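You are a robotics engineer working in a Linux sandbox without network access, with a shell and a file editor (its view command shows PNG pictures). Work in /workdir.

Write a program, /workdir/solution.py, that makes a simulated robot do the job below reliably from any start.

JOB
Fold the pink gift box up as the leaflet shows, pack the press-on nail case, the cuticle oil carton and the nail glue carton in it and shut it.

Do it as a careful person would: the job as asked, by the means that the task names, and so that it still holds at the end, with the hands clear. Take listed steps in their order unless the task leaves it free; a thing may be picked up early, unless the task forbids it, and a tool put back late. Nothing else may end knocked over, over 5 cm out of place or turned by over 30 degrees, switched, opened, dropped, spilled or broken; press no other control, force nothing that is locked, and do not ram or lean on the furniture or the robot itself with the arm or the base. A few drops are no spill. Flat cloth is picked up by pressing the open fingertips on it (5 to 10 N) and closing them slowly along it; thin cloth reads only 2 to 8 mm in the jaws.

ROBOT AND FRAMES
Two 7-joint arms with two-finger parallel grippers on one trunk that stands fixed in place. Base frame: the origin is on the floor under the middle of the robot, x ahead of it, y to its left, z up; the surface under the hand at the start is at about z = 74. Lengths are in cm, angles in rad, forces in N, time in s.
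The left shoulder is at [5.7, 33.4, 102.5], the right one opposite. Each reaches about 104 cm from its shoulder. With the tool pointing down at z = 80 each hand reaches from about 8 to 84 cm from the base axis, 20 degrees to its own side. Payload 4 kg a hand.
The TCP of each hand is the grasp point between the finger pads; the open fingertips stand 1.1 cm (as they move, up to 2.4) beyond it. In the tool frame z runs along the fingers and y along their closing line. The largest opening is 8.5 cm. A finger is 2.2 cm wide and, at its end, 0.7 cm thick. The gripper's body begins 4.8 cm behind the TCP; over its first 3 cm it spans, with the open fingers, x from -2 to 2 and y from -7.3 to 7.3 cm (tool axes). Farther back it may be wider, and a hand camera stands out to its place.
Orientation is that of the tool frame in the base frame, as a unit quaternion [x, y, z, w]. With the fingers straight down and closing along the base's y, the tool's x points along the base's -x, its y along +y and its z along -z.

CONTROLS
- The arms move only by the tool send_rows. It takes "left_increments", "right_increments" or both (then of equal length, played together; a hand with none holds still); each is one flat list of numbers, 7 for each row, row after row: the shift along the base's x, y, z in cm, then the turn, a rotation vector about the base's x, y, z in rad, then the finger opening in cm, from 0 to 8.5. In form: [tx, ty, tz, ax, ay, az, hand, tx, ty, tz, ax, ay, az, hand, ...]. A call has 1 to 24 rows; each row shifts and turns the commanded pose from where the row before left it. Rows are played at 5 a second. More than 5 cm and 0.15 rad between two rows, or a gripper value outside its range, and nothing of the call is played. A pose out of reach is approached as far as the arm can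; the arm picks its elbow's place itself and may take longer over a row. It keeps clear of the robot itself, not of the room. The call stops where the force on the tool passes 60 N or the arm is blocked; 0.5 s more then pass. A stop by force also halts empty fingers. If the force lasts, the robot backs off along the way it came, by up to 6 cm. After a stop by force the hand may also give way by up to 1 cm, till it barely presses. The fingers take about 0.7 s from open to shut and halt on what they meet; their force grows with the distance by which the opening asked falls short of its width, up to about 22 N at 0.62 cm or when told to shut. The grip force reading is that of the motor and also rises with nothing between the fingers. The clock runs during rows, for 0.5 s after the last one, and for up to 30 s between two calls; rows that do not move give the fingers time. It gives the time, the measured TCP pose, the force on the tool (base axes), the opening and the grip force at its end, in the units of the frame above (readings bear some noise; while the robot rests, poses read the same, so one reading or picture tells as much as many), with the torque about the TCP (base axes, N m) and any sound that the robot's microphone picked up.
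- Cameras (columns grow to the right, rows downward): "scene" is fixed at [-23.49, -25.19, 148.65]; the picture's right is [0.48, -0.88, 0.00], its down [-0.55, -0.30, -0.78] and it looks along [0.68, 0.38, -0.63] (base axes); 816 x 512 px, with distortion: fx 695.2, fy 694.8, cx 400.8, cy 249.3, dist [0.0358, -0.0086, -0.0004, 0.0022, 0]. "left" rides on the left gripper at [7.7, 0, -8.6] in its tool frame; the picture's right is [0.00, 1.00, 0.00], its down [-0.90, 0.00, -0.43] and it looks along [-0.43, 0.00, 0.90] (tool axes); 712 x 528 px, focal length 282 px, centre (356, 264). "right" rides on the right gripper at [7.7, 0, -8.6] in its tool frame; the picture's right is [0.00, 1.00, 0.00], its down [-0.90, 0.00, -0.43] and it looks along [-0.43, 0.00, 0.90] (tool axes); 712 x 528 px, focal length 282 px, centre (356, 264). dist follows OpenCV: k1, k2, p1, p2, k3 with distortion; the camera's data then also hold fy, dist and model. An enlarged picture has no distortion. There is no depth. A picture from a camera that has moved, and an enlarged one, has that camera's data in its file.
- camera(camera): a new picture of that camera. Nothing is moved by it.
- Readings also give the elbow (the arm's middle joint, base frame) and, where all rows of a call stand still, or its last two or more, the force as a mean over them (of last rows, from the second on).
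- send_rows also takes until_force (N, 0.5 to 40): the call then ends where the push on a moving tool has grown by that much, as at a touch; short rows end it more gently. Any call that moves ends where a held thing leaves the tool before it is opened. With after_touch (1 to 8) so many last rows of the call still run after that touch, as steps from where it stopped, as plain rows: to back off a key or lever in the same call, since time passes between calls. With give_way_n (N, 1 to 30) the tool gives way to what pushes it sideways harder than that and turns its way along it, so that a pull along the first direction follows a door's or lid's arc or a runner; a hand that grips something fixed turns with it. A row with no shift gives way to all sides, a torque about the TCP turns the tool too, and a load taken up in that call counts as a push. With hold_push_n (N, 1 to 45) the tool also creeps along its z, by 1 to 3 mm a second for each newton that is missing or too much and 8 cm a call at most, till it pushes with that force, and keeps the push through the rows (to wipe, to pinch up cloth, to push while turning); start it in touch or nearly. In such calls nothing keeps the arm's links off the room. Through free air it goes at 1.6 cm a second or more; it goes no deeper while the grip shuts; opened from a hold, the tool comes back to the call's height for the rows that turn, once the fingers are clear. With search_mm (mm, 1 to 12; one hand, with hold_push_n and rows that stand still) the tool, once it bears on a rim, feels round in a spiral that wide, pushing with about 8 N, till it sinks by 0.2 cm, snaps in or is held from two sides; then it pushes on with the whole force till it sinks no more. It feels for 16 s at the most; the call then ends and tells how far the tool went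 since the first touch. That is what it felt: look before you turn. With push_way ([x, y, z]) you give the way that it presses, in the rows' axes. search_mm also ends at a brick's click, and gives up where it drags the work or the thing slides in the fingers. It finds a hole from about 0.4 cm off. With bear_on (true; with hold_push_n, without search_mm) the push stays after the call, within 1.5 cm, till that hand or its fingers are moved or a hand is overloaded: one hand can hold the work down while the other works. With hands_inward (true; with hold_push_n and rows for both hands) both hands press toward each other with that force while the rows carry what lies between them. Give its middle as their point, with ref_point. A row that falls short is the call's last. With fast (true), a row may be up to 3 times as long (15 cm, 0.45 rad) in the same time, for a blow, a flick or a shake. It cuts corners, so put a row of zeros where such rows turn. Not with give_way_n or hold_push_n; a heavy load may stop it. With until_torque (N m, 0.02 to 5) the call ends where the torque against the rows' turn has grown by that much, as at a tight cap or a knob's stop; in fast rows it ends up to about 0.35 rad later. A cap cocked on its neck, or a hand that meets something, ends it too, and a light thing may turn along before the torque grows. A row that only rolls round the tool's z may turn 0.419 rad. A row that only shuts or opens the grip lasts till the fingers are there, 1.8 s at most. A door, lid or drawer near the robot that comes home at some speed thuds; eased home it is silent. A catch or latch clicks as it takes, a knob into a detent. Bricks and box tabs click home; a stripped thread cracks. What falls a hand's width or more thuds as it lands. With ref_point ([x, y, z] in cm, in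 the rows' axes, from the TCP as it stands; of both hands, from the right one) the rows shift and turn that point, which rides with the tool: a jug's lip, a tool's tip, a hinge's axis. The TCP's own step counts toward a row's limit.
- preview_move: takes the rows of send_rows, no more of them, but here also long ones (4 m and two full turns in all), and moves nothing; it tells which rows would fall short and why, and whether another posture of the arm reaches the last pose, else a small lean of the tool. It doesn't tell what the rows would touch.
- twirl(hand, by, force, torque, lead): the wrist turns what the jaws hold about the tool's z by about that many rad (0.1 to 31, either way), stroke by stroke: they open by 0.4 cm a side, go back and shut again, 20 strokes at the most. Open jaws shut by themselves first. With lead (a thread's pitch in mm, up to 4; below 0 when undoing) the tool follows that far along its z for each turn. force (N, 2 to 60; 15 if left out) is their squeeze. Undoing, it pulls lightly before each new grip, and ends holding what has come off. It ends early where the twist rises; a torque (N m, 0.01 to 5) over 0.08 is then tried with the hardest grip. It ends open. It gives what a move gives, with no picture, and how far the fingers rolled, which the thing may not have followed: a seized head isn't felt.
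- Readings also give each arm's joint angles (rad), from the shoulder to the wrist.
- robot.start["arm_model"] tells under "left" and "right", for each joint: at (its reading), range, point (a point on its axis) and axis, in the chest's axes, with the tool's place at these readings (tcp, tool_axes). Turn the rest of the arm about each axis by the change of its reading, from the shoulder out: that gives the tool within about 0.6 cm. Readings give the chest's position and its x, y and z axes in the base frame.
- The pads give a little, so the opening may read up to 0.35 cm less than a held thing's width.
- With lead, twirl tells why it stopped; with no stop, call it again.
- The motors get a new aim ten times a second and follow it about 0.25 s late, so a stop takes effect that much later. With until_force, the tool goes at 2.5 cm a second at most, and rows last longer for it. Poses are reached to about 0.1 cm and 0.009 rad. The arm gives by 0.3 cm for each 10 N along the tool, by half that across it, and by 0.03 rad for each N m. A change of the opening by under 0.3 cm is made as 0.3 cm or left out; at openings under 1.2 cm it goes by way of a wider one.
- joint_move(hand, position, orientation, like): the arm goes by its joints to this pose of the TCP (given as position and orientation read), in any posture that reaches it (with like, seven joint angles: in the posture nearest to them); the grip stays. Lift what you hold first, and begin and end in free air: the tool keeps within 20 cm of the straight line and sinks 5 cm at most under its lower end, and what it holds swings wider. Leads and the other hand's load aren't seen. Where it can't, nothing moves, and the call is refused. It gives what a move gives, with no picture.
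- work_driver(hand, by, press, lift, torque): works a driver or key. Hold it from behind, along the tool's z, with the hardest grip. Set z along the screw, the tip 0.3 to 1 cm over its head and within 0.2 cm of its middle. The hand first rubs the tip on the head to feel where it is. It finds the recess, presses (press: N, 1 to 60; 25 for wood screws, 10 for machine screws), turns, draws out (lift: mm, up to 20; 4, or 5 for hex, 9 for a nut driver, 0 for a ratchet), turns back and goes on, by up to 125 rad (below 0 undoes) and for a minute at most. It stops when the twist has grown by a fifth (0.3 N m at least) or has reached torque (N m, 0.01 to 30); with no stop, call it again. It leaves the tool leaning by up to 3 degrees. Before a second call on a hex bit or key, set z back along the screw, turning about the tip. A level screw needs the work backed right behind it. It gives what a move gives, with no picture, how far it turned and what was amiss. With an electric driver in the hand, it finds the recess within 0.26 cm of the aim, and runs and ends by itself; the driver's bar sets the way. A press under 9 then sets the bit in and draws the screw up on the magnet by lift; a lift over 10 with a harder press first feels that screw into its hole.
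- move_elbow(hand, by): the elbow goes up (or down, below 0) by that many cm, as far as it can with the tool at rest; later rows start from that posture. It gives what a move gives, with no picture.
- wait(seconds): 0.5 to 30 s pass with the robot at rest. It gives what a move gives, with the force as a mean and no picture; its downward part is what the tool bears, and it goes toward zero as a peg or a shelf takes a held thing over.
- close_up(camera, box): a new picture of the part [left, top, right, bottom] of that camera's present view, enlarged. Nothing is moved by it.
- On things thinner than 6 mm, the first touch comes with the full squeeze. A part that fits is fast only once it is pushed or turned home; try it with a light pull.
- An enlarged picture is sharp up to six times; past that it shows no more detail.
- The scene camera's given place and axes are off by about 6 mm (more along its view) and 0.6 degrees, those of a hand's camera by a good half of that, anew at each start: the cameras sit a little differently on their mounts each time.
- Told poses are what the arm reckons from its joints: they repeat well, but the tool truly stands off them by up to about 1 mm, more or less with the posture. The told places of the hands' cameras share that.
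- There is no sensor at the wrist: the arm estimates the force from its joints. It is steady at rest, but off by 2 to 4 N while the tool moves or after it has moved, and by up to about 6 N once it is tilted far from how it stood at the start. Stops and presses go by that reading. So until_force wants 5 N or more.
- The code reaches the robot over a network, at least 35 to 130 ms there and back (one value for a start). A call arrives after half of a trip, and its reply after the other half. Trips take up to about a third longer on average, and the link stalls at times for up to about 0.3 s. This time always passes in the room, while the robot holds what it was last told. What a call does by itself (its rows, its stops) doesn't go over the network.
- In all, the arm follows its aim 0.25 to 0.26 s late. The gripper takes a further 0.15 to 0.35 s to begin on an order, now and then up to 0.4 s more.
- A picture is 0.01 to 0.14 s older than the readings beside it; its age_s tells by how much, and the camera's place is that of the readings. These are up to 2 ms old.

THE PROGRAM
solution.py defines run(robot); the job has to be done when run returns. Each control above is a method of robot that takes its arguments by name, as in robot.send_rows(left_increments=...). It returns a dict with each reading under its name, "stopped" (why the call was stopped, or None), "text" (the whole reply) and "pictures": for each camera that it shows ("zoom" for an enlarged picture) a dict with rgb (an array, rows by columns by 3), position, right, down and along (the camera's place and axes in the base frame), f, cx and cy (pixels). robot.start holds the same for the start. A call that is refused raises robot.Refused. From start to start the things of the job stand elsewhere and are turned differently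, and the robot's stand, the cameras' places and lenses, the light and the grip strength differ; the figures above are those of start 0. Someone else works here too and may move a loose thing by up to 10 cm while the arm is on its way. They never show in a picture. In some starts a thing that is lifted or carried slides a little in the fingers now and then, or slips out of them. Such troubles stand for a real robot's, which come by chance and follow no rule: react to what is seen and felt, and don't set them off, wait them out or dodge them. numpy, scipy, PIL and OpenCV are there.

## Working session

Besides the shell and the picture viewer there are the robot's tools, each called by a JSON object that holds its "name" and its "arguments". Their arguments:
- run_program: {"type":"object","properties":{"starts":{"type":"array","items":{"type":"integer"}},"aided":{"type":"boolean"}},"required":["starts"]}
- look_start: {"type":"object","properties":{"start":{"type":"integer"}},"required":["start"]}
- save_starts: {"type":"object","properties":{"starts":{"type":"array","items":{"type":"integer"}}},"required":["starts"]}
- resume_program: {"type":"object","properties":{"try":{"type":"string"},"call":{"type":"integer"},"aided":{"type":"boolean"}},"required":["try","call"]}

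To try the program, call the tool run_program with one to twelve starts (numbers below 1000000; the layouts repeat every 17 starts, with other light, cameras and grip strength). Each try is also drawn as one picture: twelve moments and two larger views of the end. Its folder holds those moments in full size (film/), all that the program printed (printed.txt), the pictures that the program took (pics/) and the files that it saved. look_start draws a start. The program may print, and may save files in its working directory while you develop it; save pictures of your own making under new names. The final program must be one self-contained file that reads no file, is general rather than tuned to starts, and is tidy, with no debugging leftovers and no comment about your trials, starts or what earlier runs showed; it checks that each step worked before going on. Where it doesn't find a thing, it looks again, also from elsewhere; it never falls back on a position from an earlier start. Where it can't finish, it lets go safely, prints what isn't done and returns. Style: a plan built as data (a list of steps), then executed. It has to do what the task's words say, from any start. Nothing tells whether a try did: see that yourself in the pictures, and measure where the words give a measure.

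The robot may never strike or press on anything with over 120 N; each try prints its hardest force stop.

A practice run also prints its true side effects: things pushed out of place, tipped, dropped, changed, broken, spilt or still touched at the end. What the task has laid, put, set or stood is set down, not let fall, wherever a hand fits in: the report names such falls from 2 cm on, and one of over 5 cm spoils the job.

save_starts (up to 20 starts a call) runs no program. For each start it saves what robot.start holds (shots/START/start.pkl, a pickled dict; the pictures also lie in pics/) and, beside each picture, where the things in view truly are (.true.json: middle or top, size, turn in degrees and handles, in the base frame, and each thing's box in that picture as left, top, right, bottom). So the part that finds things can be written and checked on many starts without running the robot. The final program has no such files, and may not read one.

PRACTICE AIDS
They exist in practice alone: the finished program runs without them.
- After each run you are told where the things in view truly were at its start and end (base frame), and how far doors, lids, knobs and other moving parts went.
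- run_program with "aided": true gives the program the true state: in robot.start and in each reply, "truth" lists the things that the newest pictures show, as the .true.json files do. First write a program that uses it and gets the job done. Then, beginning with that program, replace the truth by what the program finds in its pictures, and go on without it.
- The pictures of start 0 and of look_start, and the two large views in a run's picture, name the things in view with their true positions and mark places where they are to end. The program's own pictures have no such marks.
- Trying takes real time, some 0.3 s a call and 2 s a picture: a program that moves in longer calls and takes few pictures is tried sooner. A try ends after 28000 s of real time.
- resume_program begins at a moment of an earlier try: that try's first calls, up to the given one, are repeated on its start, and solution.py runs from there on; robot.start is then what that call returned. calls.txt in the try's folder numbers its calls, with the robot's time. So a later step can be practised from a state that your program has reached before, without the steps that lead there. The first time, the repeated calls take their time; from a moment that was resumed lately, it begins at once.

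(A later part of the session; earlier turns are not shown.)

{"name": "run_program", "arguments": {"starts": [404448,408886,431076,448828,457704,466580,413324,435514,400010,439952,444390,471018]}}

```text
start 404448: the program ran to its end; ended at 971 s after 429 calls; force stops 0; side effects: none; picture: runs/102_start404448/film.png
truly, at the start (base frame, cm): pink gift box middle [52.4, 28.2, 74.1], turned -127.0 degrees; press-on nail case middle [52.6, -1.2, 75.6], turned -96.0 degrees; pink gift box inside top [52.5, 28.1, 74.3], turned -127.0 degrees; cuticle oil carton middle [51.7, -9.2, 75.8], turned 174.0 degrees; nail glue carton middle [50.9, -15.9, 75.6], turned 174.0 degrees; order board middle [51.8, -8.4, 74.4], turned 174.0 degrees; pink gift box front wall middle [45.7, 33.2, 74.1], turned to -0.0 degrees (shut 90.0, open 0.0); pink gift box wall top middle [43.7, 34.7, 74.1], turned to -0.0 degrees (shut 90.0, open 0.0); pink gift box inner wall middle [41.8, 36.2, 74.1], turned to -0.0 degrees (shut 90.0, open 0.0); pink gift box right front ear middle [39.4, 25.1, 74.1], turned to -0.0 degrees (shut 90.0, open 0.0); pink gift box right side middle [46.2, 19.9, 74.1], turned to 0.0 degrees (shut 90.0, open 0.0); pink gift box left front ear middle [51.7, 41.6, 74.1], turned to -0.0 degrees (shut 90.0, open 0.0); pink gift box left side middle [58.6, 36.4, 74.1], turned to 0.0 degrees (shut 90.0, open 0.0); pink gift box back wall middle [59.0, 23.2, 74.1], turned to -0.0 degrees (shut 90.0, open 0.0); pink gift box right back ear middle [52.8, 15.0, 74.1], turned to 0.0 degrees (shut 90.0, open 0.0); pink gift box left back ear middle [65.2, 31.4, 74.1], turned to 0.0 degrees (shut 90.0, open 0.0)
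truly, at the end (base frame, cm): pink gift box middle [41.9, 20.3, 74.1], turned -84.0 degrees; pink gift box inside top [42.0, 20.3, 74.3], turned -84.0 degrees; pink gift box right lid wing middle [43.3, 12.7, 76.5], turned to 88.7 degrees (shut 90.0, open 0.0); pink gift box left lid wing middle [41.6, 27.9, 76.5], turned to 93.6 degrees (shut 90.0, open 0.0); pink gift box right side middle [42.8, 12.2, 76.3], turned to 89.8 degrees (shut 90.0, open 0.0); pink gift box left side middle [41.0, 28.4, 76.3], turned to 89.8 degrees (shut 90.0, open 0.0); pink gift box lid middle [42.6, 20.4, 78.1], turned to 96.0 degrees (shut 90.0, open 0.0); pink gift box wall top middle [36.1, 19.6, 78.4], turned to 91.0 degrees (shut 90.0, open 0.0); pink gift box inner wall middle [36.4, 19.7, 76.3], turned to 88.0 degrees (shut 90.0, open 0.0); pink gift box front wall middle [35.7, 19.6, 76.3], turned to 89.3 degrees (shut 90.0, open 0.0); pink gift box lid flap middle [36.9, 19.7, 76.1], turned to 83.4 degrees (shut 90.0, open 0.0); pink gift box back wall middle [48.1, 21.0, 76.3], turned to 87.3 degrees (shut 90.0, open 0.0); order board middle [51.8, -8.4, 74.4], turned 174.0 degrees
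truly, parts that move: pink gift box front wall turns from 90 (shut) to 0 (open) degrees: -0 at the start, -0 to 91.1 on the way, 89.3 at the end; pink gift box wall top turns from 90 (shut) to 0 (open) degrees: -0 at the start, -0 to 93.8 on the way, 91 at the end; pink gift box inner wall turns from 90 (shut) to 0 (open) degrees: -0 at the start, -0 to 123.3 on the way, 88 at the end; pink gift box right front ear turns from 90 (shut) to 0 (open) degrees: -0 at the start, -43 to 147.8 on the way, 89.5 at the end; pink gift box right side turns from 90 (shut) to 0 (open) degrees: 0 at the start, 0 to 150.4 on the way, 89.8 at the end; pink gift box left front ear turns from 90 (shut) to 0 (open) degrees: -0 at the start, -71.7 to 145.6 on the way, 89.5 at the end; pink gift box left side turns from 90 (shut) to 0 (open) degrees: 0 at the start, 0 to 158.7 on the way, 89.8 at the end; pink gift box back wall turns from 90 (shut) to 0 (open) degrees: -0 at the start, -0.2 to 90.7 on the way, 87.3 at the end
The box is folded, packed and shut.

start 408886: the program ran to its end; ended at 1040 s after 443 calls; force stops 0; side effects: none; picture: runs/102_start408886/film.png
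truly, at the start (base frame, cm): pink gift box middle [41.5, 17.7, 74.1], turned -85.0 degrees; press-on nail case middle [29.7, -11.3, 75.6], turned 25.0 degrees; pink gift box inside top [41.6, 17.7, 74.3], turned -85.0 degrees; cuticle oil carton middle [36.9, -7.9, 75.8], turned -65.0 degrees; nail glue carton middle [43.1, -4.9, 75.6], turned -65.0 degrees; order board middle [36.2, -8.2, 74.4], turned -65.0 degrees; pink gift box back wall middle [49.8, 18.5, 74.1], turned to -0.0 degrees (shut 90.0, open 0.0); pink gift box left back ear middle [48.7, 28.7, 74.1], turned to 0.0 degrees (shut 90.0, open 0.0); pink gift box left lid wing middle [56.9, 28.5, 74.1], turned to 0.0 degrees (shut 90.0, open 0.0); pink gift box lid middle [57.5, 19.2, 74.1], turned to -0.0 degrees (shut 90.0, open 0.0); pink gift box left side middle [40.5, 28.0, 74.1], turned to 0.0 degrees (shut 90.0, open 0.0); pink gift box right back ear middle [50.6, 8.2, 74.1], turned to 0.0 degrees (shut 90.0, open 0.0); pink gift box lid flap middle [64.8, 19.9, 74.1], turned to 0.0 degrees (shut 90.0, open 0.0); pink gift box right lid wing middle [58.6, 10.0, 74.1], turned to 0.0 degrees (shut 90.0, open 0.0); pink gift box front wall middle [33.2, 16.9, 74.1], turned to -0.0 degrees (shut 90.0, open 0.0); pink gift box right side middle [42.4, 7.4, 74.1], turned to 0.0 degrees (shut 90.0, open 0.0)
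truly, at the end (base frame, cm): pink gift box middle [37.4, 16.5, 74.1], turned -82.0 degrees; pink gift box inside top [37.6, 16.6, 74.3], turned -82.0 degrees; pink gift box left lid wing middle [36.8, 24.2, 76.5], turned to 93.0 degrees (shut 90.0, open 0.0); pink gift box right lid wing middle [39.1, 9.0, 76.5], turned to 91.2 degrees (shut 90.0, open 0.0); pink gift box left side middle [36.2, 24.6, 76.3], turned to 90.4 degrees (shut 90.0, open 0.0); pink gift box right side middle [38.6, 8.5, 76.3], turned to 90.0 degrees (shut 90.0, open 0.0); pink gift box lid middle [38.1, 16.6, 78.1], turned to 96.0 degrees (shut 90.0, open 0.0); pink gift box wall top middle [31.6, 15.7, 78.4], turned to 91.2 degrees (shut 90.0, open 0.0); order board middle [36.2, -8.2, 74.4], turned -65.0 degrees; pink gift box back wall middle [43.6, 17.5, 76.3], turned to 87.3 degrees (shut 90.0, open 0.0); pink gift box inner wall middle [32.0, 15.7, 76.3], turned to 87.8 degrees (shut 90.0, open 0.0); pink gift box front wall middle [31.3, 15.6, 76.3], turned to 89.3 degrees (shut 90.0, open 0.0); pink gift box lid flap middle [32.5, 15.8, 76.1], turned to 83.4 degrees (shut 90.0, open 0.0); gift box leaflet middle [73.0, 54.7, 87.3], turned -99.0 degrees
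truly, parts that move: pink gift box back wall turns from 90 (shut) to 0 (open) degrees: -0 at the start, -0.2 to 90.7 on the way, 87.3 at the end; pink gift box left back ear turns from 90 (shut) to 0 (open) degrees: 0 at the start, -74.5 to 148 on the way, 89.4 at the end; pink gift box left lid wing turns from 90 (shut) to 0 (open) degrees: 0 at the start, 0 to 163.8 on the way, 93 at the end; pink gift box lid turns from 90 (shut) to 0 (open) degrees: -0 at the start, -0.2 to 96.2 on the way, 96 at the end; pink gift box left side turns from 90 (shut) to 0 (open) degrees: 0 at the start, 0 to 159.5 on the way, 90.4 at the end; pink gift box right back ear turns from 90 (shut) to 0 (open) degrees: 0 at the start, -70.7 to 147.5 on the way, 89.4 at the end; pink gift box lid flap turns from 90 (shut) to 0 (open) degrees: 0 at the start, 0 to 101.1 on the way, 83.4 at the end; pink gift box right lid wing turns from 90 (shut) to 0 (open) degrees: 0 at the start, 0 to 161.4 on the way, 91.2 at the end
tucking the flap in: stopped in row 4 (right hand): the arm was blocked (arm near the robot's body); the commanded pose is now the measured one
tucking the flap in: not done yet
The box is folded, packed and shut.

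start 431076: the program ran to its end; ended at 1001 s after 453 calls; force stops 0; side effects: none; picture: runs/102_start431076/film.png
truly, at the start (base frame, cm): pink gift box middle [39.7, 1.9, 74.2], turned 45.0 degrees; press-on nail case middle [42.9, -33.2, 75.7], turned 117.0 degrees; pink gift box inside top [39.6, 2.0, 74.3], turned 45.0 degrees; cuticle oil carton middle [39.3, -26.0, 75.8], turned 27.0 degrees; nail glue carton middle [36.2, -20.0, 75.7], turned 27.0 degrees; pink gift box right front ear middle [53.0, 3.2, 74.2], turned to -0.0 degrees (shut 90.0, open 0.0); pink gift box wall top middle [47.4, -5.7, 74.2], turned to -0.0 degrees (shut 90.0, open 0.0); pink gift box front wall middle [45.6, -3.9, 74.2], turned to -0.0 degrees (shut 90.0, open 0.0); pink gift box right side middle [47.0, 9.2, 74.2], turned to 0.0 degrees (shut 90.0, open 0.0); pink gift box inner wall middle [49.1, -7.4, 74.2], turned to -0.0 degrees (shut 90.0, open 0.0); pink gift box right back ear middle [41.1, 15.0, 74.2], turned to 0.0 degrees (shut 90.0, open 0.0); pink gift box left front ear middle [38.5, -11.4, 74.2], turned to -0.2 degrees (shut 90.0, open 0.0); pink gift box back wall middle [33.8, 7.8, 74.2], turned to -0.0 degrees (shut 90.0, open 0.0); pink gift box left side middle [32.4, -5.4, 74.2], turned to -0.2 degrees (shut 90.0, open 0.0); order board middle [39.6, -26.7, 74.4], turned 27.0 degrees; pink gift box right lid wing middle [34.6, 20.1, 74.2], turned to 0.0 degrees (shut 90.0, open 0.0)
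truly, at the end (base frame, cm): pink gift box middle [40.9, 2.3, 74.1], turned -85.0 degrees; pink gift box inside top [41.1, 2.3, 74.3], turned -85.0 degrees; pink gift box left lid wing middle [40.8, 9.9, 76.5], turned to 92.5 degrees (shut 90.0, open 0.0); pink gift box left side middle [40.2, 10.4, 76.3], turned to 89.8 degrees (shut 90.0, open 0.0); pink gift box right lid wing middle [42.1, -5.3, 76.5], turned to 90.9 degrees (shut 90.0, open 0.0); pink gift box right side middle [41.6, -5.9, 76.3], turned to 89.8 degrees (shut 90.0, open 0.0); pink gift box lid middle [41.6, 2.3, 78.1], turned to 96.0 degrees (shut 90.0, open 0.0); pink gift box wall top middle [35.1, 1.8, 78.4], turned to 91.7 degrees (shut 90.0, open 0.0); pink gift box inner wall middle [35.5, 1.8, 76.3], turned to 87.3 degrees (shut 90.0, open 0.0); pink gift box back wall middle [47.1, 2.8, 76.3], turned to 87.3 degrees (shut 90.0, open 0.0); pink gift box front wall middle [34.7, 1.7, 76.3], turned to 89.3 degrees (shut 90.0, open 0.0); pink gift box lid flap middle [35.9, 1.8, 76.1], turned to 83.4 degrees (shut 90.0, open 0.0); order board middle [39.6, -26.7, 74.4], turned 28.0 degrees; gift box leaflet middle [66.9, 43.7, 87.3], turned -100.0 degrees
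truly, parts that move: pink gift box right front ear turns from 90 (shut) to 0 (open) degrees: -0 at the start, -73.9 to 147.1 on the way, 89.5 at the end; pink gift box wall top turns from 90 (shut) to 0 (open) degrees: -0 at the start, -0 to 97.6 on the way, 91.7 at the end; pink gift box front wall turns from 90 (shut) to 0 (open) degrees: -0 at the start, -0 to 90.7 on the way, 89.3 at the end; pink gift box right side turns from 90 (shut) to 0 (open) degrees: 0 at the start, 0 to 159.3 on the way, 89.8 at the end; pink gift box inner wall turns from 90 (shut) to 0 (open) degrees: -0 at the start, -0 to 109.5 on the way, 87.3 at the end; pink gift box right back ear turns from 90 (shut) to 0 (open) degrees: 0 at the start, -73.8 to 147.2 on the way, 89.3 at the end; pink gift box left front ear turns from 90 (shut) to 0 (open) degrees: -0.2 at the start, -73.2 to 148 on the way, 89.5 at the end; pink gift box back wall turns from 90 (shut) to 0 (open) degrees: -0 at the start, -0.1 to 90.6 on the way, 87.3 at the end
packing the press-on nail case: the fingers do not get round the press-on nail case
packing the press-on nail case: not done yet
The box is folded, packed and shut.

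start 448828: the program ran to its end; ended at 992 s after 451 calls; force stops 0; side effects: none; picture: runs/102_start448828/film.png
truly, at the start (base frame, cm): pink gift box middle [37.3, 3.8, 74.1], turned -98.0 degrees; press-on nail case middle [46.6, -30.1, 75.6], turned 156.0 degrees; pink gift box inside top [37.5, 3.8, 74.3], turned -98.0 degrees; cuticle oil carton middle [39.3, -26.8, 75.8], turned 66.0 degrees; nail glue carton middle [33.1, -24.0, 75.6], turned 66.0 degrees; pink gift box right side middle [35.8, -6.4, 74.1], turned to 0.0 degrees (shut 90.0, open 0.0); pink gift box back wall middle [45.5, 2.7, 74.1], turned to -0.0 degrees (shut 90.0, open 0.0); pink gift box front wall middle [29.0, 5.0, 74.1], turned to -0.0 degrees (shut 90.0, open 0.0); pink gift box right back ear middle [44.0, -7.5, 74.1], turned to 0.0 degrees (shut 90.0, open 0.0); pink gift box wall top middle [26.6, 5.3, 74.1], turned to -0.0 degrees (shut 90.0, open 0.0); pink gift box right front ear middle [27.4, -5.2, 74.1], turned to -0.0 degrees (shut 90.0, open 0.0); order board middle [40.0, -27.1, 74.4], turned 66.0 degrees; pink gift box left side middle [38.7, 14.0, 74.1], turned to 0.0 degrees (shut 90.0, open 0.0); pink gift box inner wall middle [24.1, 5.7, 74.1], turned to -0.0 degrees (shut 90.0, open 0.0); pink gift box left back ear middle [46.9, 12.9, 74.1], turned to 0.0 degrees (shut 90.0, open 0.0); pink gift box lid middle [53.3, 1.6, 74.1], turned to -0.0 degrees (shut 90.0, open 0.0)
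truly, at the end (base frame, cm): pink gift box middle [37.7, -2.6, 74.1], turned -85.0 degrees; pink gift box inside top [37.9, -2.6, 74.3], turned -85.0 degrees; pink gift box left lid wing middle [37.6, 5.1, 76.5], turned to 91.2 degrees (shut 90.0, open 0.0); pink gift box right lid wing middle [39.0, -10.2, 76.5], turned to 91.9 degrees (shut 90.0, open 0.0); pink gift box left side middle [37.0, 5.5, 76.3], turned to 89.8 degrees (shut 90.0, open 0.0); pink gift box right side middle [38.5, -10.7, 76.3], turned to 89.8 degrees (shut 90.0, open 0.0); pink gift box lid middle [38.4, -2.5, 78.1], turned to 96.0 degrees (shut 90.0, open 0.0); pink gift box wall top middle [31.9, -3.1, 78.4], turned to 91.2 degrees (shut 90.0, open 0.0); order board middle [40.0, -27.1, 74.4], turned 66.0 degrees; pink gift box inner wall middle [32.3, -3.1, 76.3], turned to 87.9 degrees (shut 90.0, open 0.0); pink gift box back wall middle [44.0, -2.0, 76.3], turned to 87.3 degrees (shut 90.0, open 0.0); pink gift box front wall middle [31.6, -3.2, 76.3], turned to 89.3 degrees (shut 90.0, open 0.0); pink gift box lid flap middle [32.7, -3.1, 76.1], turned to 83.4 degrees (shut 90.0, open 0.0); gift box leaflet middle [63.7, 37.9, 87.3], turned -74.0 degrees
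truly, parts that move: pink gift box right side turns from 90 (shut) to 0 (open) degrees: 0 at the start, 0 to 159.2 on the way, 89.8 at the end; pink gift box back wall turns from 90 (shut) to 0 (open) degrees: -0 at the start, -0.1 to 90.6 on the way, 87.3 at the end; pink gift box front wall turns from 90 (shut) to 0 (open) degrees: -0 at the start, -0.1 to 90.7 on the way, 89.3 at the end; pink gift box right back ear turns from 90 (shut) to 0 (open) degrees: 0 at the start, -73.3 to 146.9 on the way, 89.4 at the end; pink gift box wall top turns from 90 (shut) to 0 (open) degrees: -0 at the start, -0 to 93.8 on the way, 91.2 at the end; pink gift box right front ear turns from 90 (shut) to 0 (open) degrees: -0 at the start, -73.4 to 146.4 on the way, 89.5 at the end; pink gift box left side turns from 90 (shut) to 0 (open) degrees: 0 at the start, 0 to 159.8 on the way, 89.8 at the end; pink gift box inner wall turns from 90 (shut) to 0 (open) degrees: -0 at the start, -0 to 128.7 on the way, 87.9 at the end
raising the left side: not done yet
The box is folded, packed and shut.

start 457704: the program ran to its end; ended at 990 s after 441 calls; force stops 0; side effects: none; picture: runs/102_start457704/film.png
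truly, at the start (base frame, cm): pink gift box middle [50.5, 16.4, 74.1], turned -102.0 degrees; press-on nail case middle [43.4, -4.7, 75.6], turned -97.0 degrees; pink gift box inside top [50.7, 16.4, 74.3], turned -102.0 degrees; cuticle oil carton middle [42.4, -12.6, 75.8], turned 173.0 degrees; nail glue carton middle [41.5, -19.4, 75.6], turned 173.0 degrees; pink gift box left side middle [52.6, 26.5, 74.1], turned to 0.0 degrees (shut 90.0, open 0.0); pink gift box left back ear middle [60.7, 24.8, 74.1], turned to 0.0 degrees (shut 90.0, open 0.0); pink gift box left front ear middle [44.2, 28.2, 74.1], turned to -0.0 degrees (shut 90.0, open 0.0); pink gift box back wall middle [58.7, 14.7, 74.1], turned to -0.0 degrees (shut 90.0, open 0.0); pink gift box front wall middle [42.4, 18.1, 74.1], turned to -0.0 degrees (shut 90.0, open 0.0); pink gift box wall top middle [39.9, 18.6, 74.1], turned to -0.0 degrees (shut 90.0, open 0.0); pink gift box inner wall middle [37.5, 19.1, 74.1], turned to -0.0 degrees (shut 90.0, open 0.0); order board middle [42.5, -11.9, 74.4], turned 173.0 degrees; pink gift box left lid wing middle [68.5, 22.2, 74.1], turned to 0.0 degrees (shut 90.0, open 0.0); pink gift box lid middle [66.3, 13.1, 74.1], turned to -0.0 degrees (shut 90.0, open 0.0); pink gift box right side middle [48.4, 6.3, 74.1], turned to 0.0 degrees (shut 90.0, open 0.0)
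truly, at the end (base frame, cm): pink gift box middle [45.2, 15.1, 74.1], turned -84.0 degrees; pink gift box inside top [45.4, 15.1, 74.3], turned -84.0 degrees; pink gift box left lid wing middle [45.0, 22.7, 76.5], turned to 94.0 degrees (shut 90.0, open 0.0); pink gift box left side middle [44.4, 23.2, 76.3], turned to 89.9 degrees (shut 90.0, open 0.0); pink gift box right lid wing middle [46.5, 7.5, 76.5], turned to 91.2 degrees (shut 90.0, open 0.0); pink gift box right side middle [46.0, 7.0, 76.3], turned to 90.0 degrees (shut 90.0, open 0.0); pink gift box lid middle [45.9, 15.2, 78.1], turned to 96.0 degrees (shut 90.0, open 0.0); pink gift box wall top middle [39.4, 14.6, 78.4], turned to 92.1 degrees (shut 90.0, open 0.0); pink gift box inner wall middle [39.7, 14.6, 76.3], turned to 87.0 degrees (shut 90.0, open 0.0); pink gift box back wall middle [51.4, 15.7, 76.3], turned to 87.3 degrees (shut 90.0, open 0.0); pink gift box front wall middle [39.0, 14.5, 76.3], turned to 89.3 degrees (shut 90.0, open 0.0); pink gift box lid flap middle [40.2, 14.6, 76.1], turned to 83.4 degrees (shut 90.0, open 0.0); order board middle [42.5, -11.9, 74.4], turned 173.0 degrees; gift box leaflet middle [75.5, 54.2, 87.3], turned -90.0 degrees
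truly, parts that move: pink gift box left side turns from 90 (shut) to 0 (open) degrees: 0 at the start, 0 to 159.5 on the way, 89.9 at the end; pink gift box left back ear turns from 90 (shut) to 0 (open) degrees: 0 at the start, -74.5 to 147.7 on the way, 89.4 at the end; pink gift box left front ear turns from 90 (shut) to 0 (open) degrees: -0 at the start, -74.5 to 146.7 on the way, 89.5 at the end; pink gift box back wall turns from 90 (shut) to 0 (open) degrees: -0 at the start, -0.2 to 90.6 on the way, 87.3 at the end; pink gift box front wall turns from 90 (shut) to 0 (open) degrees: -0 at the start, -0 to 90.7 on the way, 89.3 at the end; pink gift box wall top turns from 90 (shut) to 0 (open) degrees: -0 at the start, -0 to 98.5 on the way, 92.1 at the end; pink gift box inner wall turns from 90 (shut) to 0 (open) degrees: -0 at the start, -0 to 109.6 on the way, 87 at the end; pink gift box left lid wing turns from 90 (shut) to 0 (open) degrees: 0 at the start, 0 to 164.7 on the way, 94 at the end
packing the cuticle oil carton: the cuticle oil carton is not between the fingers
packing the cuticle oil carton: not done yet
The box is folded, packed and shut.

start 466580: the program ran to its end; ended at 967 s after 427 calls; force stops 0; side effects: none; picture: runs/102_start466580/film.png
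truly, at the start (base frame, cm): pink gift box middle [44.6, 23.1, 74.1], turned -93.0 degrees; press-on nail case middle [45.9, -9.3, 75.6], turned -129.0 degrees; pink gift box inside top [44.8, 23.1, 74.3], turned -93.0 degrees; cuticle oil carton middle [40.9, -15.5, 75.8], turned 141.0 degrees; nail glue carton middle [36.7, -20.8, 75.6], turned 141.0 degrees; pink gift box back wall middle [52.9, 22.7, 74.1], turned to -0.0 degrees (shut 90.0, open 0.0); pink gift box left side middle [45.1, 33.4, 74.1], turned to 0.0 degrees (shut 90.0, open 0.0); pink gift box left back ear middle [53.3, 33.0, 74.1], turned to 0.0 degrees (shut 90.0, open 0.0); pink gift box front wall middle [36.3, 23.5, 74.1], turned to -0.0 degrees (shut 90.0, open 0.0); pink gift box lid middle [60.7, 22.3, 74.1], turned to -0.0 degrees (shut 90.0, open 0.0); pink gift box right side middle [44.1, 12.8, 74.1], turned to 0.0 degrees (shut 90.0, open 0.0); pink gift box right back ear middle [52.3, 12.4, 74.1], turned to 0.0 degrees (shut 90.0, open 0.0); pink gift box wall top middle [33.8, 23.6, 74.1], turned to -0.0 degrees (shut 90.0, open 0.0); pink gift box left front ear middle [36.6, 33.8, 74.1], turned to -0.0 degrees (shut 90.0, open 0.0); pink gift box left lid wing middle [61.4, 31.6, 74.1], turned to 0.0 degrees (shut 90.0, open 0.0); pink gift box inner wall middle [31.3, 23.8, 74.1], turned to -0.0 degrees (shut 90.0, open 0.0)
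truly, at the end (base frame, cm): pink gift box middle [44.9, 14.5, 74.1], turned -84.0 degrees; pink gift box inside top [45.1, 14.5, 74.3], turned -84.0 degrees; pink gift box left lid wing middle [44.6, 22.2, 76.5], turned to 92.5 degrees (shut 90.0, open 0.0); pink gift box left side middle [44.0, 22.6, 76.3], turned to 90.4 degrees (shut 90.0, open 0.0); pink gift box right lid wing middle [46.3, 7.0, 76.5], turned to 91.5 degrees (shut 90.0, open 0.0); pink gift box right side middle [45.8, 6.4, 76.3], turned to 89.8 degrees (shut 90.0, open 0.0); pink gift box lid middle [45.6, 14.6, 78.1], turned to 96.0 degrees (shut 90.0, open 0.0); pink gift box wall top middle [39.1, 13.9, 78.5], turned to 90.6 degrees (shut 90.0, open 0.0); pink gift box inner wall middle [39.5, 13.9, 76.3], turned to 88.5 degrees (shut 90.0, open 0.0); pink gift box back wall middle [51.2, 15.2, 76.3], turned to 87.3 degrees (shut 90.0, open 0.0); pink gift box front wall middle [38.8, 13.9, 76.3], turned to 89.3 degrees (shut 90.0, open 0.0); pink gift box lid flap middle [40.0, 14.0, 76.1], turned to 83.5 degrees (shut 90.0, open 0.0); order board middle [41.4, -14.9, 74.4], turned 141.0 degrees; gift box leaflet middle [70.5, 55.8, 87.3], turned -89.0 degrees
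truly, parts that move: pink gift box back wall turns from 90 (shut) to 0 (open) degrees: -0 at the start, -0.4 to 90.6 on the way, 87.3 at the end; pink gift box left side turns from 90 (shut) to 0 (open) degrees: 0 at the start, 0 to 159.5 on the way, 90.4 at the end; pink gift box left back ear turns from 90 (shut) to 0 (open) degrees: 0 at the start, -74.3 to 148.4 on the way, 89.4 at the end; pink gift box front wall turns from 90 (shut) to 0 (open) degrees: -0 at the start, -0.2 to 90.7 on the way, 89.3 at the end; pink gift box lid turns from 90 (shut) to 0 (open) degrees: -0 at the start, -0.4 to 96.2 on the way, 96 at the end; pink gift box right side turns from 90 (shut) to 0 (open) degrees: 0 at the start, 0 to 158.3 on the way, 89.8 at the end; pink gift box right back ear turns from 90 (shut) to 0 (open) degrees: 0 at the start, -70.6 to 147.4 on the way, 89.4 at the end; pink gift box wall top turns from 90 (shut) to 0 (open) degrees: -0 at the start, -0 to 93.8 on the way, 90.6 at the end
The box is folded, packed and shut.

start 413324: the program ran to its end; ended at 981 s after 427 calls; force stops 0; side effects: none; picture: runs/102_start413324/film.png
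truly, at the start (base frame, cm): pink gift box middle [42.5, 17.4, 74.1], turned -95.0 degrees; press-on nail case middle [48.3, -4.4, 75.6], turned -107.0 degrees; pink gift box inside top [42.7, 17.4, 74.3], turned -95.0 degrees; cuticle oil carton middle [46.0, -12.1, 75.8], turned 163.0 degrees; nail glue carton middle [44.0, -18.6, 75.6], turned 163.0 degrees; pink gift box left back ear middle [51.7, 26.9, 74.1], turned to 0.0 degrees (shut 90.0, open 0.0); pink gift box left side middle [43.5, 27.7, 74.1], turned to 0.0 degrees (shut 90.0, open 0.0); pink gift box back wall middle [50.8, 16.6, 74.1], turned to -0.0 degrees (shut 90.0, open 0.0); order board middle [46.2, -11.3, 74.4], turned 163.0 degrees; pink gift box left lid wing middle [59.7, 25.1, 74.1], turned to 0.0 degrees (shut 90.0, open 0.0); pink gift box lid middle [58.5, 15.9, 74.1], turned to -0.0 degrees (shut 90.0, open 0.0); pink gift box left front ear middle [35.0, 28.5, 74.1], turned to -0.0 degrees (shut 90.0, open 0.0); pink gift box front wall middle [34.2, 18.2, 74.1], turned to -0.0 degrees (shut 90.0, open 0.0); pink gift box wall top middle [31.7, 18.4, 74.1], turned to -0.0 degrees (shut 90.0, open 0.0); pink gift box right back ear middle [49.7, 6.4, 74.1], turned to 0.0 degrees (shut 90.0, open 0.0); pink gift box right side middle [41.5, 7.1, 74.1], turned to 0.0 degrees (shut 90.0, open 0.0)
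truly, at the end (base frame, cm): pink gift box middle [44.2, 18.0, 74.1], turned -84.0 degrees; pink gift box inside top [44.4, 18.0, 74.3], turned -84.0 degrees; pink gift box left lid wing middle [43.9, 25.7, 76.5], turned to 91.8 degrees (shut 90.0, open 0.0); pink gift box right lid wing middle [45.5, 10.5, 76.5], turned to 92.4 degrees (shut 90.0, open 0.0); pink gift box right side middle [45.0, 9.9, 76.3], turned to 89.8 degrees (shut 90.0, open 0.0); pink gift box left side middle [43.3, 26.1, 76.3], turned to 90.3 degrees (shut 90.0, open 0.0); pink gift box lid middle [44.9, 18.1, 78.1], turned to 96.0 degrees (shut 90.0, open 0.0); pink gift box wall top middle [38.4, 17.4, 78.5], turned to 90.7 degrees (shut 90.0, open 0.0); pink gift box inner wall middle [38.7, 17.5, 76.3], turned to 88.4 degrees (shut 90.0, open 0.0); pink gift box front wall middle [38.0, 17.4, 76.3], turned to 89.3 degrees (shut 90.0, open 0.0); pink gift box lid flap middle [39.2, 17.5, 76.1], turned to 83.5 degrees (shut 90.0, open 0.0); pink gift box back wall middle [50.4, 18.7, 76.3], turned to 87.3 degrees (shut 90.0, open 0.0); order board middle [46.2, -11.3, 74.4], turned 163.0 degrees; gift box leaflet middle [75.6, 57.8, 87.3], turned -86.0 degrees
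truly, parts that move: pink gift box left back ear turns from 90 (shut) to 0 (open) degrees: 0 at the start, -74.9 to 148.3 on the way, 89.4 at the end; pink gift box left side turns from 90 (shut) to 0 (open) degrees: 0 at the start, 0 to 159.7 on the way, 90.3 at the end; pink gift box back wall turns from 90 (shut) to 0 (open) degrees: -0 at the start, -0.4 to 90.6 on the way, 87.3 at the end; pink gift box left lid wing turns from 90 (shut) to 0 (open) degrees: 0 at the start, 0 to 161.9 on the way, 91.8 at the end; pink gift box lid turns from 90 (shut) to 0 (open) degrees: -0 at the start, -0.2 to 96.2 on the way, 96 at the end; pink gift box left front ear turns from 90 (shut) to 0 (open) degrees: -0 at the start, -75 to 147.9 on the way, 89.5 at the end; pink gift box front wall turns from 90 (shut) to 0 (open) degrees: -0 at the start, -0.3 to 90.7 on the way, 89.3 at the end; pink gift box wall top turns from 90 (shut) to 0 (open) degrees: -0 at the start, -0 to 93.8 on the way, 90.7 at the end
The box is folded, packed and shut.

start 435514: the program ran to its end; ended at 814 s after 341 calls; force stops 0; side effects: none; picture: runs/102_start435514/film.png
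truly, at the start (base frame, cm): pink gift box middle [52.8, 23.2, 74.1], turned -105.0 degrees; press-on nail case middle [45.3, -18.6, 75.6], turned 117.0 degrees; pink gift box inside top [53.0, 23.1, 74.3], turned -105.0 degrees; cuticle oil carton middle [41.7, -11.4, 75.8], turned 27.0 degrees; nail glue carton middle [38.7, -5.3, 75.6], turned 27.0 degrees; order board middle [42.1, -12.1, 74.4], turned 27.0 degrees; pink gift box front wall middle [44.8, 25.3, 74.1], turned to -0.0 degrees (shut 90.0, open 0.0); pink gift box wall top middle [42.4, 26.0, 74.1], turned to -0.0 degrees (shut 90.0, open 0.0); pink gift box inner wall middle [40.0, 26.6, 74.1], turned to -0.0 degrees (shut 90.0, open 0.0); pink gift box right side middle [50.1, 13.2, 74.1], turned to 0.0 degrees (shut 90.0, open 0.0); pink gift box right front ear middle [41.9, 15.4, 74.1], turned to -0.0 degrees (shut 90.0, open 0.0); pink gift box left side middle [55.5, 33.1, 74.1], turned to 0.0 degrees (shut 90.0, open 0.0); pink gift box back wall middle [60.8, 21.0, 74.1], turned to -0.0 degrees (shut 90.0, open 0.0); pink gift box left front ear middle [47.3, 35.3, 74.1], turned to -0.0 degrees (shut 90.0, open 0.0); pink gift box right back ear middle [58.1, 11.1, 74.1], turned to 0.0 degrees (shut 90.0, open 0.0); pink gift box left back ear middle [63.5, 30.9, 74.1], turned to 0.0 degrees (shut 90.0, open 0.0)
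truly, at the end (base frame, cm): pink gift box middle [46.5, 16.8, 78.4], turned -85.0 degrees; press-on nail case middle [45.3, -18.6, 75.6], turned 117.0 degrees; pink gift box inside top [46.7, 16.8, 78.4], turned -85.0 degrees; cuticle oil carton middle [41.7, -11.4, 75.8], turned 27.0 degrees; nail glue carton middle [38.7, -5.3, 75.6], turned 27.0 degrees; pink gift box right side middle [48.8, 8.8, 80.0], turned to 89.6 degrees (shut 90.0, open 0.0); pink gift box left side middle [47.2, 25.1, 80.0], turned to 89.8 degrees (shut 90.0, open 0.0); pink gift box wall top middle [45.2, 16.7, 85.6], turned to 91.3 degrees (shut 90.0, open 0.0); pink gift box front wall middle [43.5, 16.5, 84.3], turned to 89.3 degrees (shut 90.0, open 0.0); pink gift box inner wall middle [44.1, 16.6, 83.8], turned to 87.8 degrees (shut 90.0, open 0.0); pink gift box left lid wing middle [60.4, 25.8, 75.7], turned to 93.6 degrees (shut 90.0, open 0.0); pink gift box left back ear middle [51.7, 23.1, 75.8], turned to 85.9 degrees (shut 90.0, open 0.0); pink gift box right back ear middle [52.8, 11.7, 75.8], turned to 85.7 degrees (shut 90.0, open 0.0); pink gift box right lid wing middle [61.8, 10.6, 75.7], turned to 92.5 degrees (shut 90.0, open 0.0); pink gift box back wall middle [53.1, 17.4, 74.1], turned to 43.9 degrees (shut 90.0, open 0.0); pink gift box lid middle [60.8, 18.2, 74.2], turned to -0.0 degrees (shut 90.0, open 0.0)
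truly, parts that move: pink gift box front wall turns from 90 (shut) to 0 (open) degrees: -0 at the start, -0.2 to 90.8 on the way, 89.3 at the end; pink gift box wall top turns from 90 (shut) to 0 (open) degrees: -0 at the start, -0 to 93.8 on the way, 91.3 at the end; pink gift box inner wall turns from 90 (shut) to 0 (open) degrees: -0 at the start, -0 to 126.4 on the way, 87.8 at the end; pink gift box right side turns from 90 (shut) to 0 (open) degrees: 0 at the start, 0 to 156.6 on the way, 89.6 at the end; pink gift box right front ear turns from 90 (shut) to 0 (open) degrees: -0 at the start, -64.8 to 146.3 on the way, 89.5 at the end; pink gift box left side turns from 90 (shut) to 0 (open) degrees: 0 at the start, 0 to 159.2 on the way, 89.8 at the end; pink gift box back wall turns from 90 (shut) to 0 (open) degrees: -0 at the start, -0.2 to 90.7 on the way, 43.9 at the end; pink gift box left front ear turns from 90 (shut) to 0 (open) degrees: -0 at the start, -73.6 to 147.4 on the way, 89.5 at the end
setting the tray down: a pose was out of reach
withdrawing the right hand: a pose was out of reach
setting the tray down: not done yet
setting the tray down: a pose was out of reach
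setting the tray down: not done yet
setting the tray down: a pose was out of reach
setting the tray down: not done yet
setting the tray down: a pose was out of reach
setting the tray down: not done yet
setting the tray down: a pose was out of reach
setting the tray down: not done yet
setting the tray down: a pose was out of reach
setting the tray down: not done yet
Giving up: setting the tray down did not work.
Not done: setting the tray down, packing the press-on nail case, packing the cuticle oil carton, packing the nail glue carton, tucking the flap in, pressing the lid home

start 400010: the program ran to its end; ended at 958 s after 427 calls; force stops 0; side effects: none; picture: runs/102_start400010/film.png
truly, at the start (base frame, cm): pink gift box middle [42.1, 19.0, 74.1], turned -144.0 degrees; press-on nail case middle [49.4, -16.4, 75.6], turned 175.0 degrees; pink gift box inside top [42.2, 18.9, 74.3], turned -144.0 degrees; cuticle oil carton middle [41.4, -15.8, 75.8], turned 85.0 degrees; nail glue carton middle [34.6, -15.2, 75.6], turned 85.0 degrees; order board middle [42.2, -15.8, 74.4], turned 85.0 degrees; pink gift box back wall middle [47.0, 12.3, 74.1], turned to -0.0 degrees (shut 90.0, open 0.0); pink gift box right side middle [33.7, 13.0, 74.1], turned to 0.0 degrees (shut 90.0, open 0.0); pink gift box right back ear middle [38.6, 6.3, 74.1], turned to 0.0 degrees (shut 90.0, open 0.0); pink gift box front wall middle [37.2, 25.8, 74.1], turned to -0.0 degrees (shut 90.0, open 0.0); pink gift box left side middle [50.4, 25.1, 74.1], turned to 0.0 degrees (shut 90.0, open 0.0); pink gift box left back ear middle [55.3, 18.4, 74.1], turned to 0.0 degrees (shut 90.0, open 0.0); pink gift box lid middle [51.5, 5.9, 74.1], turned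 to -0.0 degrees (shut 90.0, open 0.0); pink gift box wall top middle [35.7, 27.8, 74.1], turned to -0.0 degrees (shut 90.0, open 0.0); pink gift box right front ear middle [28.7, 19.9, 74.1], turned to -0.0 degrees (shut 90.0, open 0.0); pink gift box right lid wing middle [44.2, 0.3, 74.1], turned to 0.0 degrees (shut 90.0, open 0.0)
truly, at the end (base frame, cm): pink gift box middle [45.2, 12.8, 74.1], turned -84.0 degrees; pink gift box inside top [45.4, 12.8, 74.3], turned -84.0 degrees; pink gift box right lid wing middle [46.6, 5.3, 76.5], turned to 91.5 degrees (shut 90.0, open 0.0); pink gift box left lid wing middle [45.0, 20.4, 76.5], turned to 93.2 degrees (shut 90.0, open 0.0); pink gift box right side middle [46.1, 4.7, 76.3], turned to 89.8 degrees (shut 90.0, open 0.0); pink gift box left side middle [44.4, 20.9, 76.3], turned to 90.0 degrees (shut 90.0, open 0.0); pink gift box lid middle [45.9, 12.9, 78.1], turned to 96.0 degrees (shut 90.0, open 0.0); pink gift box wall top middle [39.4, 12.2, 78.5], turned to 90.6 degrees (shut 90.0, open 0.0); pink gift box inner wall middle [39.8, 12.3, 76.3], turned to 88.5 degrees (shut 90.0, open 0.0); pink gift box front wall middle [39.1, 12.2, 76.3], turned to 89.3 degrees (shut 90.0, open 0.0); pink gift box lid flap middle [40.3, 12.3, 76.1], turned to 83.4 degrees (shut 90.0, open 0.0); pink gift box back wall middle [51.5, 13.5, 76.3], turned to 87.3 degrees (shut 90.0, open 0.0); order board middle [42.2, -15.8, 74.4], turned 85.0 degrees; gift box leaflet middle [65.8, 53.1, 87.3], turned -102.0 degrees
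truly, parts that move: pink gift box back wall turns from 90 (shut) to 0 (open) degrees: -0 at the start, -0.2 to 90.7 on the way, 87.3 at the end; pink gift box right side turns from 90 (shut) to 0 (open) degrees: 0 at the start, 0 to 151.7 on the way, 89.8 at the end; pink gift box right back ear turns from 90 (shut) to 0 (open) degrees: 0 at the start, -47.8 to 148.3 on the way, 89.3 at the end; pink gift box front wall turns from 90 (shut) to 0 (open) degrees: -0 at the start, -0 to 90.8 on the way, 89.3 at the end; pink gift box left side turns from 90 (shut) to 0 (open) degrees: 0 at the start, 0 to 159.2 on the way, 90 at the end; pink gift box left back ear turns from 90 (shut) to 0 (open) degrees: 0 at the start, -73.5 to 146.9 on the way, 89.4 at the end; pink gift box lid turns from 90 (shut) to 0 (open) degrees: -0 at the start, -0.2 to 96.2 on the way, 96 at the end; pink gift box wall top turns from 90 (shut) to 0 (open) degrees: -0 at the start, -0 to 93.8 on the way, 90.6 at the end
The box is folded, packed and shut.

start 439952: the program ran to its end; ended at 952 s after 428 calls; force stops 0; side effects: none; picture: runs/102_start439952/film.png
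truly, at the start (base frame, cm): pink gift box middle [43.8, 7.9, 74.1], turned -103.0 degrees; press-on nail case middle [36.0, -16.7, 75.6], turned -17.0 degrees; pink gift box inside top [43.9, 7.9, 74.3], turned -103.0 degrees; cuticle oil carton middle [43.7, -19.1, 75.8], turned -107.0 degrees; nail glue carton middle [50.2, -21.0, 75.6], turned -107.0 degrees; pink gift box left back ear middle [54.1, 16.2, 74.1], turned to 0.0 degrees (shut 90.0, open 0.0); pink gift box back wall middle [51.9, 6.1, 74.1], turned to -0.0 degrees (shut 90.0, open 0.0); pink gift box left side middle [46.0, 18.0, 74.1], turned to 0.0 degrees (shut 90.0, open 0.0); pink gift box left lid wing middle [61.8, 13.4, 74.1], turned to 0.0 degrees (shut 90.0, open 0.0); pink gift box lid middle [59.5, 4.4, 74.1], turned to -0.0 degrees (shut 90.0, open 0.0); order board middle [42.9, -18.8, 74.4], turned -107.0 degrees; pink gift box left front ear middle [37.7, 19.9, 74.1], turned to -0.0 degrees (shut 90.0, open 0.0); pink gift box right back ear middle [49.6, -3.9, 74.1], turned to 0.0 degrees (shut 90.0, open 0.0); pink gift box lid flap middle [66.7, 2.8, 74.1], turned to 0.0 degrees (shut 90.0, open 0.0); pink gift box front wall middle [35.6, 9.8, 74.1], turned to -0.0 degrees (shut 90.0, open 0.0); pink gift box right lid wing middle [57.7, -4.7, 74.1], turned to 0.0 degrees (shut 90.0, open 0.0)
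truly, at the end (base frame, cm): pink gift box middle [42.6, 7.3, 74.1], turned -84.0 degrees; pink gift box inside top [42.8, 7.3, 74.3], turned -84.0 degrees; pink gift box left lid wing middle [42.3, 14.9, 76.5], turned to 93.1 degrees (shut 90.0, open 0.0); pink gift box left side middle [41.7, 15.4, 76.3], turned to 90.0 degrees (shut 90.0, open 0.0); pink gift box right lid wing middle [44.0, -0.2, 76.5], turned to 93.2 degrees (shut 90.0, open 0.0); pink gift box right side middle [43.6, -0.8, 76.3], turned to 90.0 degrees (shut 90.0, open 0.0); pink gift box lid middle [43.3, 7.4, 78.1], turned to 96.0 degrees (shut 90.0, open 0.0); pink gift box wall top middle [36.8, 6.7, 78.4], turned to 90.8 degrees (shut 90.0, open 0.0); pink gift box inner wall middle [37.2, 6.7, 76.3], turned to 88.2 degrees (shut 90.0, open 0.0); order board middle [42.9, -18.8, 74.4], turned -107.0 degrees; pink gift box back wall middle [48.9, 8.0, 76.3], turned to 87.3 degrees (shut 90.0, open 0.0); pink gift box front wall middle [36.5, 6.6, 76.3], turned to 89.3 degrees (shut 90.0, open 0.0); pink gift box lid flap middle [37.7, 6.7, 76.1], turned to 83.4 degrees (shut 90.0, open 0.0); gift box leaflet middle [65.6, 49.6, 87.3], turned -91.0 degrees
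truly, parts that move: pink gift box left back ear turns from 90 (shut) to 0 (open) degrees: 0 at the start, -73.6 to 148.1 on the way, 89.4 at the end; pink gift box back wall turns from 90 (shut) to 0 (open) degrees: -0 at the start, -0.4 to 90.6 on the way, 87.3 at the end; pink gift box left side turns from 90 (shut) to 0 (open) degrees: 0 at the start, 0 to 159.2 on the way, 90 at the end; pink gift box left lid wing turns from 90 (shut) to 0 (open) degrees: 0 at the start, 0 to 163.2 on the way, 93.1 at the end; pink gift box lid turns from 90 (shut) to 0 (open) degrees: -0 at the start, -0.2 to 96.2 on the way, 96 at the end; pink gift box left front ear turns from 90 (shut) to 0 (open) degrees: -0 at the start, -73.7 to 147.5 on the way, 89.5 at the end; pink gift box right back ear turns from 90 (shut) to 0 (open) degrees: 0 at the start, -72.4 to 148.8 on the way, 89.4 at the end; pink gift box lid flap turns from 90 (shut) to 0 (open) degrees: 0 at the start, 0 to 102 on the way, 83.4 at the end
The box is folded, packed and shut.

start 444390: the program ran to its end; ended at 966 s after 427 calls; force stops 0; side effects: none; picture: runs/102_start444390/film.png
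truly, at the start (base frame, cm): pink gift box middle [42.5, 5.5, 74.1], turned -71.0 degrees; press-on nail case middle [37.1, -17.9, 75.6], turned -4.0 degrees; pink gift box inside top [42.6, 5.6, 74.3], turned -71.0 degrees; cuticle oil carton middle [45.1, -18.5, 75.8], turned -94.0 degrees; nail glue carton middle [51.9, -19.0, 75.6], turned -94.0 degrees; order board middle [44.3, -18.4, 74.4], turned -94.0 degrees; pink gift box left side middle [39.1, 15.3, 74.1], turned to 0.0 degrees (shut 90.0, open 0.0); pink gift box left back ear middle [46.9, 17.9, 74.1], turned to 0.0 degrees (shut 90.0, open 0.0); pink gift box back wall middle [50.3, 8.2, 74.1], turned to -0.0 degrees (shut 90.0, open 0.0); pink gift box right front ear middle [37.7, -7.0, 74.1], turned to -0.0 degrees (shut 90.0, open 0.0); pink gift box right side middle [45.8, -4.3, 74.1], turned to 0.0 degrees (shut 90.0, open 0.0); pink gift box left lid wing middle [55.0, 19.6, 74.1], turned to 0.0 degrees (shut 90.0, open 0.0); pink gift box left front ear middle [31.1, 12.5, 74.1], turned to -0.0 degrees (shut 90.0, open 0.0); pink gift box lid middle [57.7, 10.7, 74.1], turned to -0.0 degrees (shut 90.0, open 0.0); pink gift box front wall middle [34.6, 2.8, 74.1], turned to -0.0 degrees (shut 90.0, open 0.0); pink gift box right back ear middle [53.6, -1.5, 74.1], turned to 0.0 degrees (shut 90.0, open 0.0)
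truly, at the end (base frame, cm): pink gift box middle [40.6, 1.9, 74.1], turned -85.0 degrees; pink gift box inside top [40.8, 1.9, 74.3], turned -85.0 degrees; pink gift box left lid wing middle [40.5, 9.6, 76.5], turned to 92.2 degrees (shut 90.0, open 0.0); pink gift box left side middle [40.0, 10.0, 76.3], turned to 89.8 degrees (shut 90.0, open 0.0); pink gift box right lid wing middle [41.8, -5.7, 76.5], turned to 90.4 degrees (shut 90.0, open 0.0); pink gift box right side middle [41.3, -6.2, 76.3], turned to 89.8 degrees (shut 90.0, open 0.0); pink gift box lid middle [41.3, 2.0, 78.1], turned to 96.0 degrees (shut 90.0, open 0.0); order board middle [44.3, -18.4, 74.4], turned -94.0 degrees; pink gift box wall top middle [34.8, 1.4, 78.5], turned to 90.7 degrees (shut 90.0, open 0.0); pink gift box back wall middle [46.9, 2.4, 76.3], turned to 87.3 degrees (shut 90.0, open 0.0); pink gift box inner wall middle [35.2, 1.5, 76.3], turned to 88.4 degrees (shut 90.0, open 0.0); pink gift box lid flap middle [35.6, 1.5, 76.1], turned to 83.4 degrees (shut 90.0, open 0.0); pink gift box front wall middle [34.4, 1.4, 76.3], turned to 89.3 degrees (shut 90.0, open 0.0); gift box leaflet middle [72.3, 42.9, 87.3], turned -95.0 degrees
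truly, parts that move: pink gift box left side turns from 90 (shut) to 0 (open) degrees: 0 at the start, 0 to 159 on the way, 89.8 at the end; pink gift box left back ear turns from 90 (shut) to 0 (open) degrees: 0 at the start, -73 to 146.1 on the way, 89.4 at the end; pink gift box back wall turns from 90 (shut) to 0 (open) degrees: -0 at the start, -0.3 to 90.6 on the way, 87.3 at the end; pink gift box right front ear turns from 90 (shut) to 0 (open) degrees: -0 at the start, -71 to 150.5 on the way, 89.5 at the end; pink gift box right side turns from 90 (shut) to 0 (open) degrees: 0 at the start, 0 to 158.4 on the way, 89.8 at the end; pink gift box left lid wing turns from 90 (shut) to 0 (open) degrees: 0 at the start, 0 to 163.5 on the way, 92.2 at the end; pink gift box left front ear turns from 90 (shut) to 0 (open) degrees: -0 at the start, -73 to 146.2 on the way, 89.5 at the end; pink gift box lid turns from 90 (shut) to 0 (open) degrees: -0 at the start, -0.3 to 96.2 on the way, 96 at the end
The box is folded, packed and shut.

start 471018: the program ran to its end; ended at 1006 s after 427 calls; force stops 0; side effects: none; picture: runs/102_start471018/film.png
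truly, at the start (base frame, cm): pink gift box middle [52.1, 24.0, 74.1], turned -118.0 degrees; press-on nail case middle [60.0, -2.9, 75.6], turned -134.0 degrees; pink gift box inside top [52.2, 23.9, 74.3], turned -118.0 degrees; cuticle oil carton middle [54.4, -8.7, 75.8], turned 136.0 degrees; nail glue carton middle [49.7, -13.6, 75.6], turned 136.0 degrees; pink gift box left front ear middle [49.4, 37.1, 74.1], turned to -0.0 degrees (shut 90.0, open 0.0); pink gift box left side middle [56.9, 33.1, 74.1], turned to 0.0 degrees (shut 90.0, open 0.0); pink gift box front wall middle [44.7, 27.9, 74.1], turned to -0.0 degrees (shut 90.0, open 0.0); pink gift box wall top middle [42.5, 29.1, 74.1], turned to -0.0 degrees (shut 90.0, open 0.0); pink gift box inner wall middle [40.4, 30.3, 74.1], turned to -0.0 degrees (shut 90.0, open 0.0); pink gift box left back ear middle [64.2, 29.2, 74.1], turned to 0.0 degrees (shut 90.0, open 0.0); pink gift box back wall middle [59.4, 20.1, 74.1], turned to -0.0 degrees (shut 90.0, open 0.0); pink gift box right front ear middle [39.7, 18.9, 74.1], turned to -0.0 degrees (shut 90.0, open 0.0); pink gift box right side middle [47.2, 14.9, 74.1], turned to 0.0 degrees (shut 90.0, open 0.0); order board middle [55.0, -8.1, 74.4], turned 136.0 degrees; pink gift box left lid wing middle [70.9, 24.5, 74.1], turned to 0.0 degrees (shut 90.0, open 0.0)
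truly, at the end (base frame, cm): pink gift box middle [44.2, 17.5, 74.1], turned -84.0 degrees; pink gift box inside top [44.4, 17.5, 74.3], turned -84.0 degrees; pink gift box left lid wing middle [44.0, 25.1, 76.5], turned to 93.8 degrees (shut 90.0, open 0.0); pink gift box left side middle [43.4, 25.6, 76.3], turned to 89.9 degrees (shut 90.0, open 0.0); pink gift box right lid wing middle [45.5, 9.9, 76.5], turned to 91.2 degrees (shut 90.0, open 0.0); pink gift box right side middle [45.1, 9.4, 76.3], turned to 89.9 degrees (shut 90.0, open 0.0); pink gift box lid middle [44.9, 17.5, 78.1], turned to 96.0 degrees (shut 90.0, open 0.0); pink gift box wall top middle [38.4, 16.9, 78.4], turned to 92.1 degrees (shut 90.0, open 0.0); pink gift box inner wall middle [38.8, 16.9, 76.3], turned to 86.9 degrees (shut 90.0, open 0.0); pink gift box back wall middle [50.5, 18.1, 76.3], turned to 87.3 degrees (shut 90.0, open 0.0); pink gift box front wall middle [38.1, 16.8, 76.3], turned to 89.3 degrees (shut 90.0, open 0.0); pink gift box lid flap middle [39.3, 17.0, 76.1], turned to 83.4 degrees (shut 90.0, open 0.0); order board middle [55.0, -8.1, 74.4], turned 136.0 degrees
truly, parts that move: pink gift box left front ear turns from 90 (shut) to 0 (open) degrees: -0 at the start, -73.2 to 146.5 on the way, 89.5 at the end; pink gift box left side turns from 90 (shut) to 0 (open) degrees: 0 at the start, 0 to 159.1 on the way, 89.9 at the end; pink gift box front wall turns from 90 (shut) to 0 (open) degrees: -0 at the start, -0.2 to 90.7 on the way, 89.3 at the end; pink gift box wall top turns from 90 (shut) to 0 (open) degrees: -0 at the start, -0 to 98.3 on the way, 92.1 at the end; pink gift box inner wall turns from 90 (shut) to 0 (open) degrees: -0 at the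 start, -0 to 109.5 on the way, 86.9 at the end; pink gift box left back ear turns from 90 (shut) to 0 (open) degrees: 0 at the start, -73.2 to 148.4 on the way, 89.3 at the end; pink gift box back wall turns from 90 (shut) to 0 (open) degrees: -0 at the start, -0.2 to 90.6 on the way, 87.3 at the end; pink gift box right front ear turns from 90 (shut) to 0 (open) degrees: -0 at the start, -68.1 to 147.4 on the way, 89.5 at the end
The box is folded, packed and shut.
```

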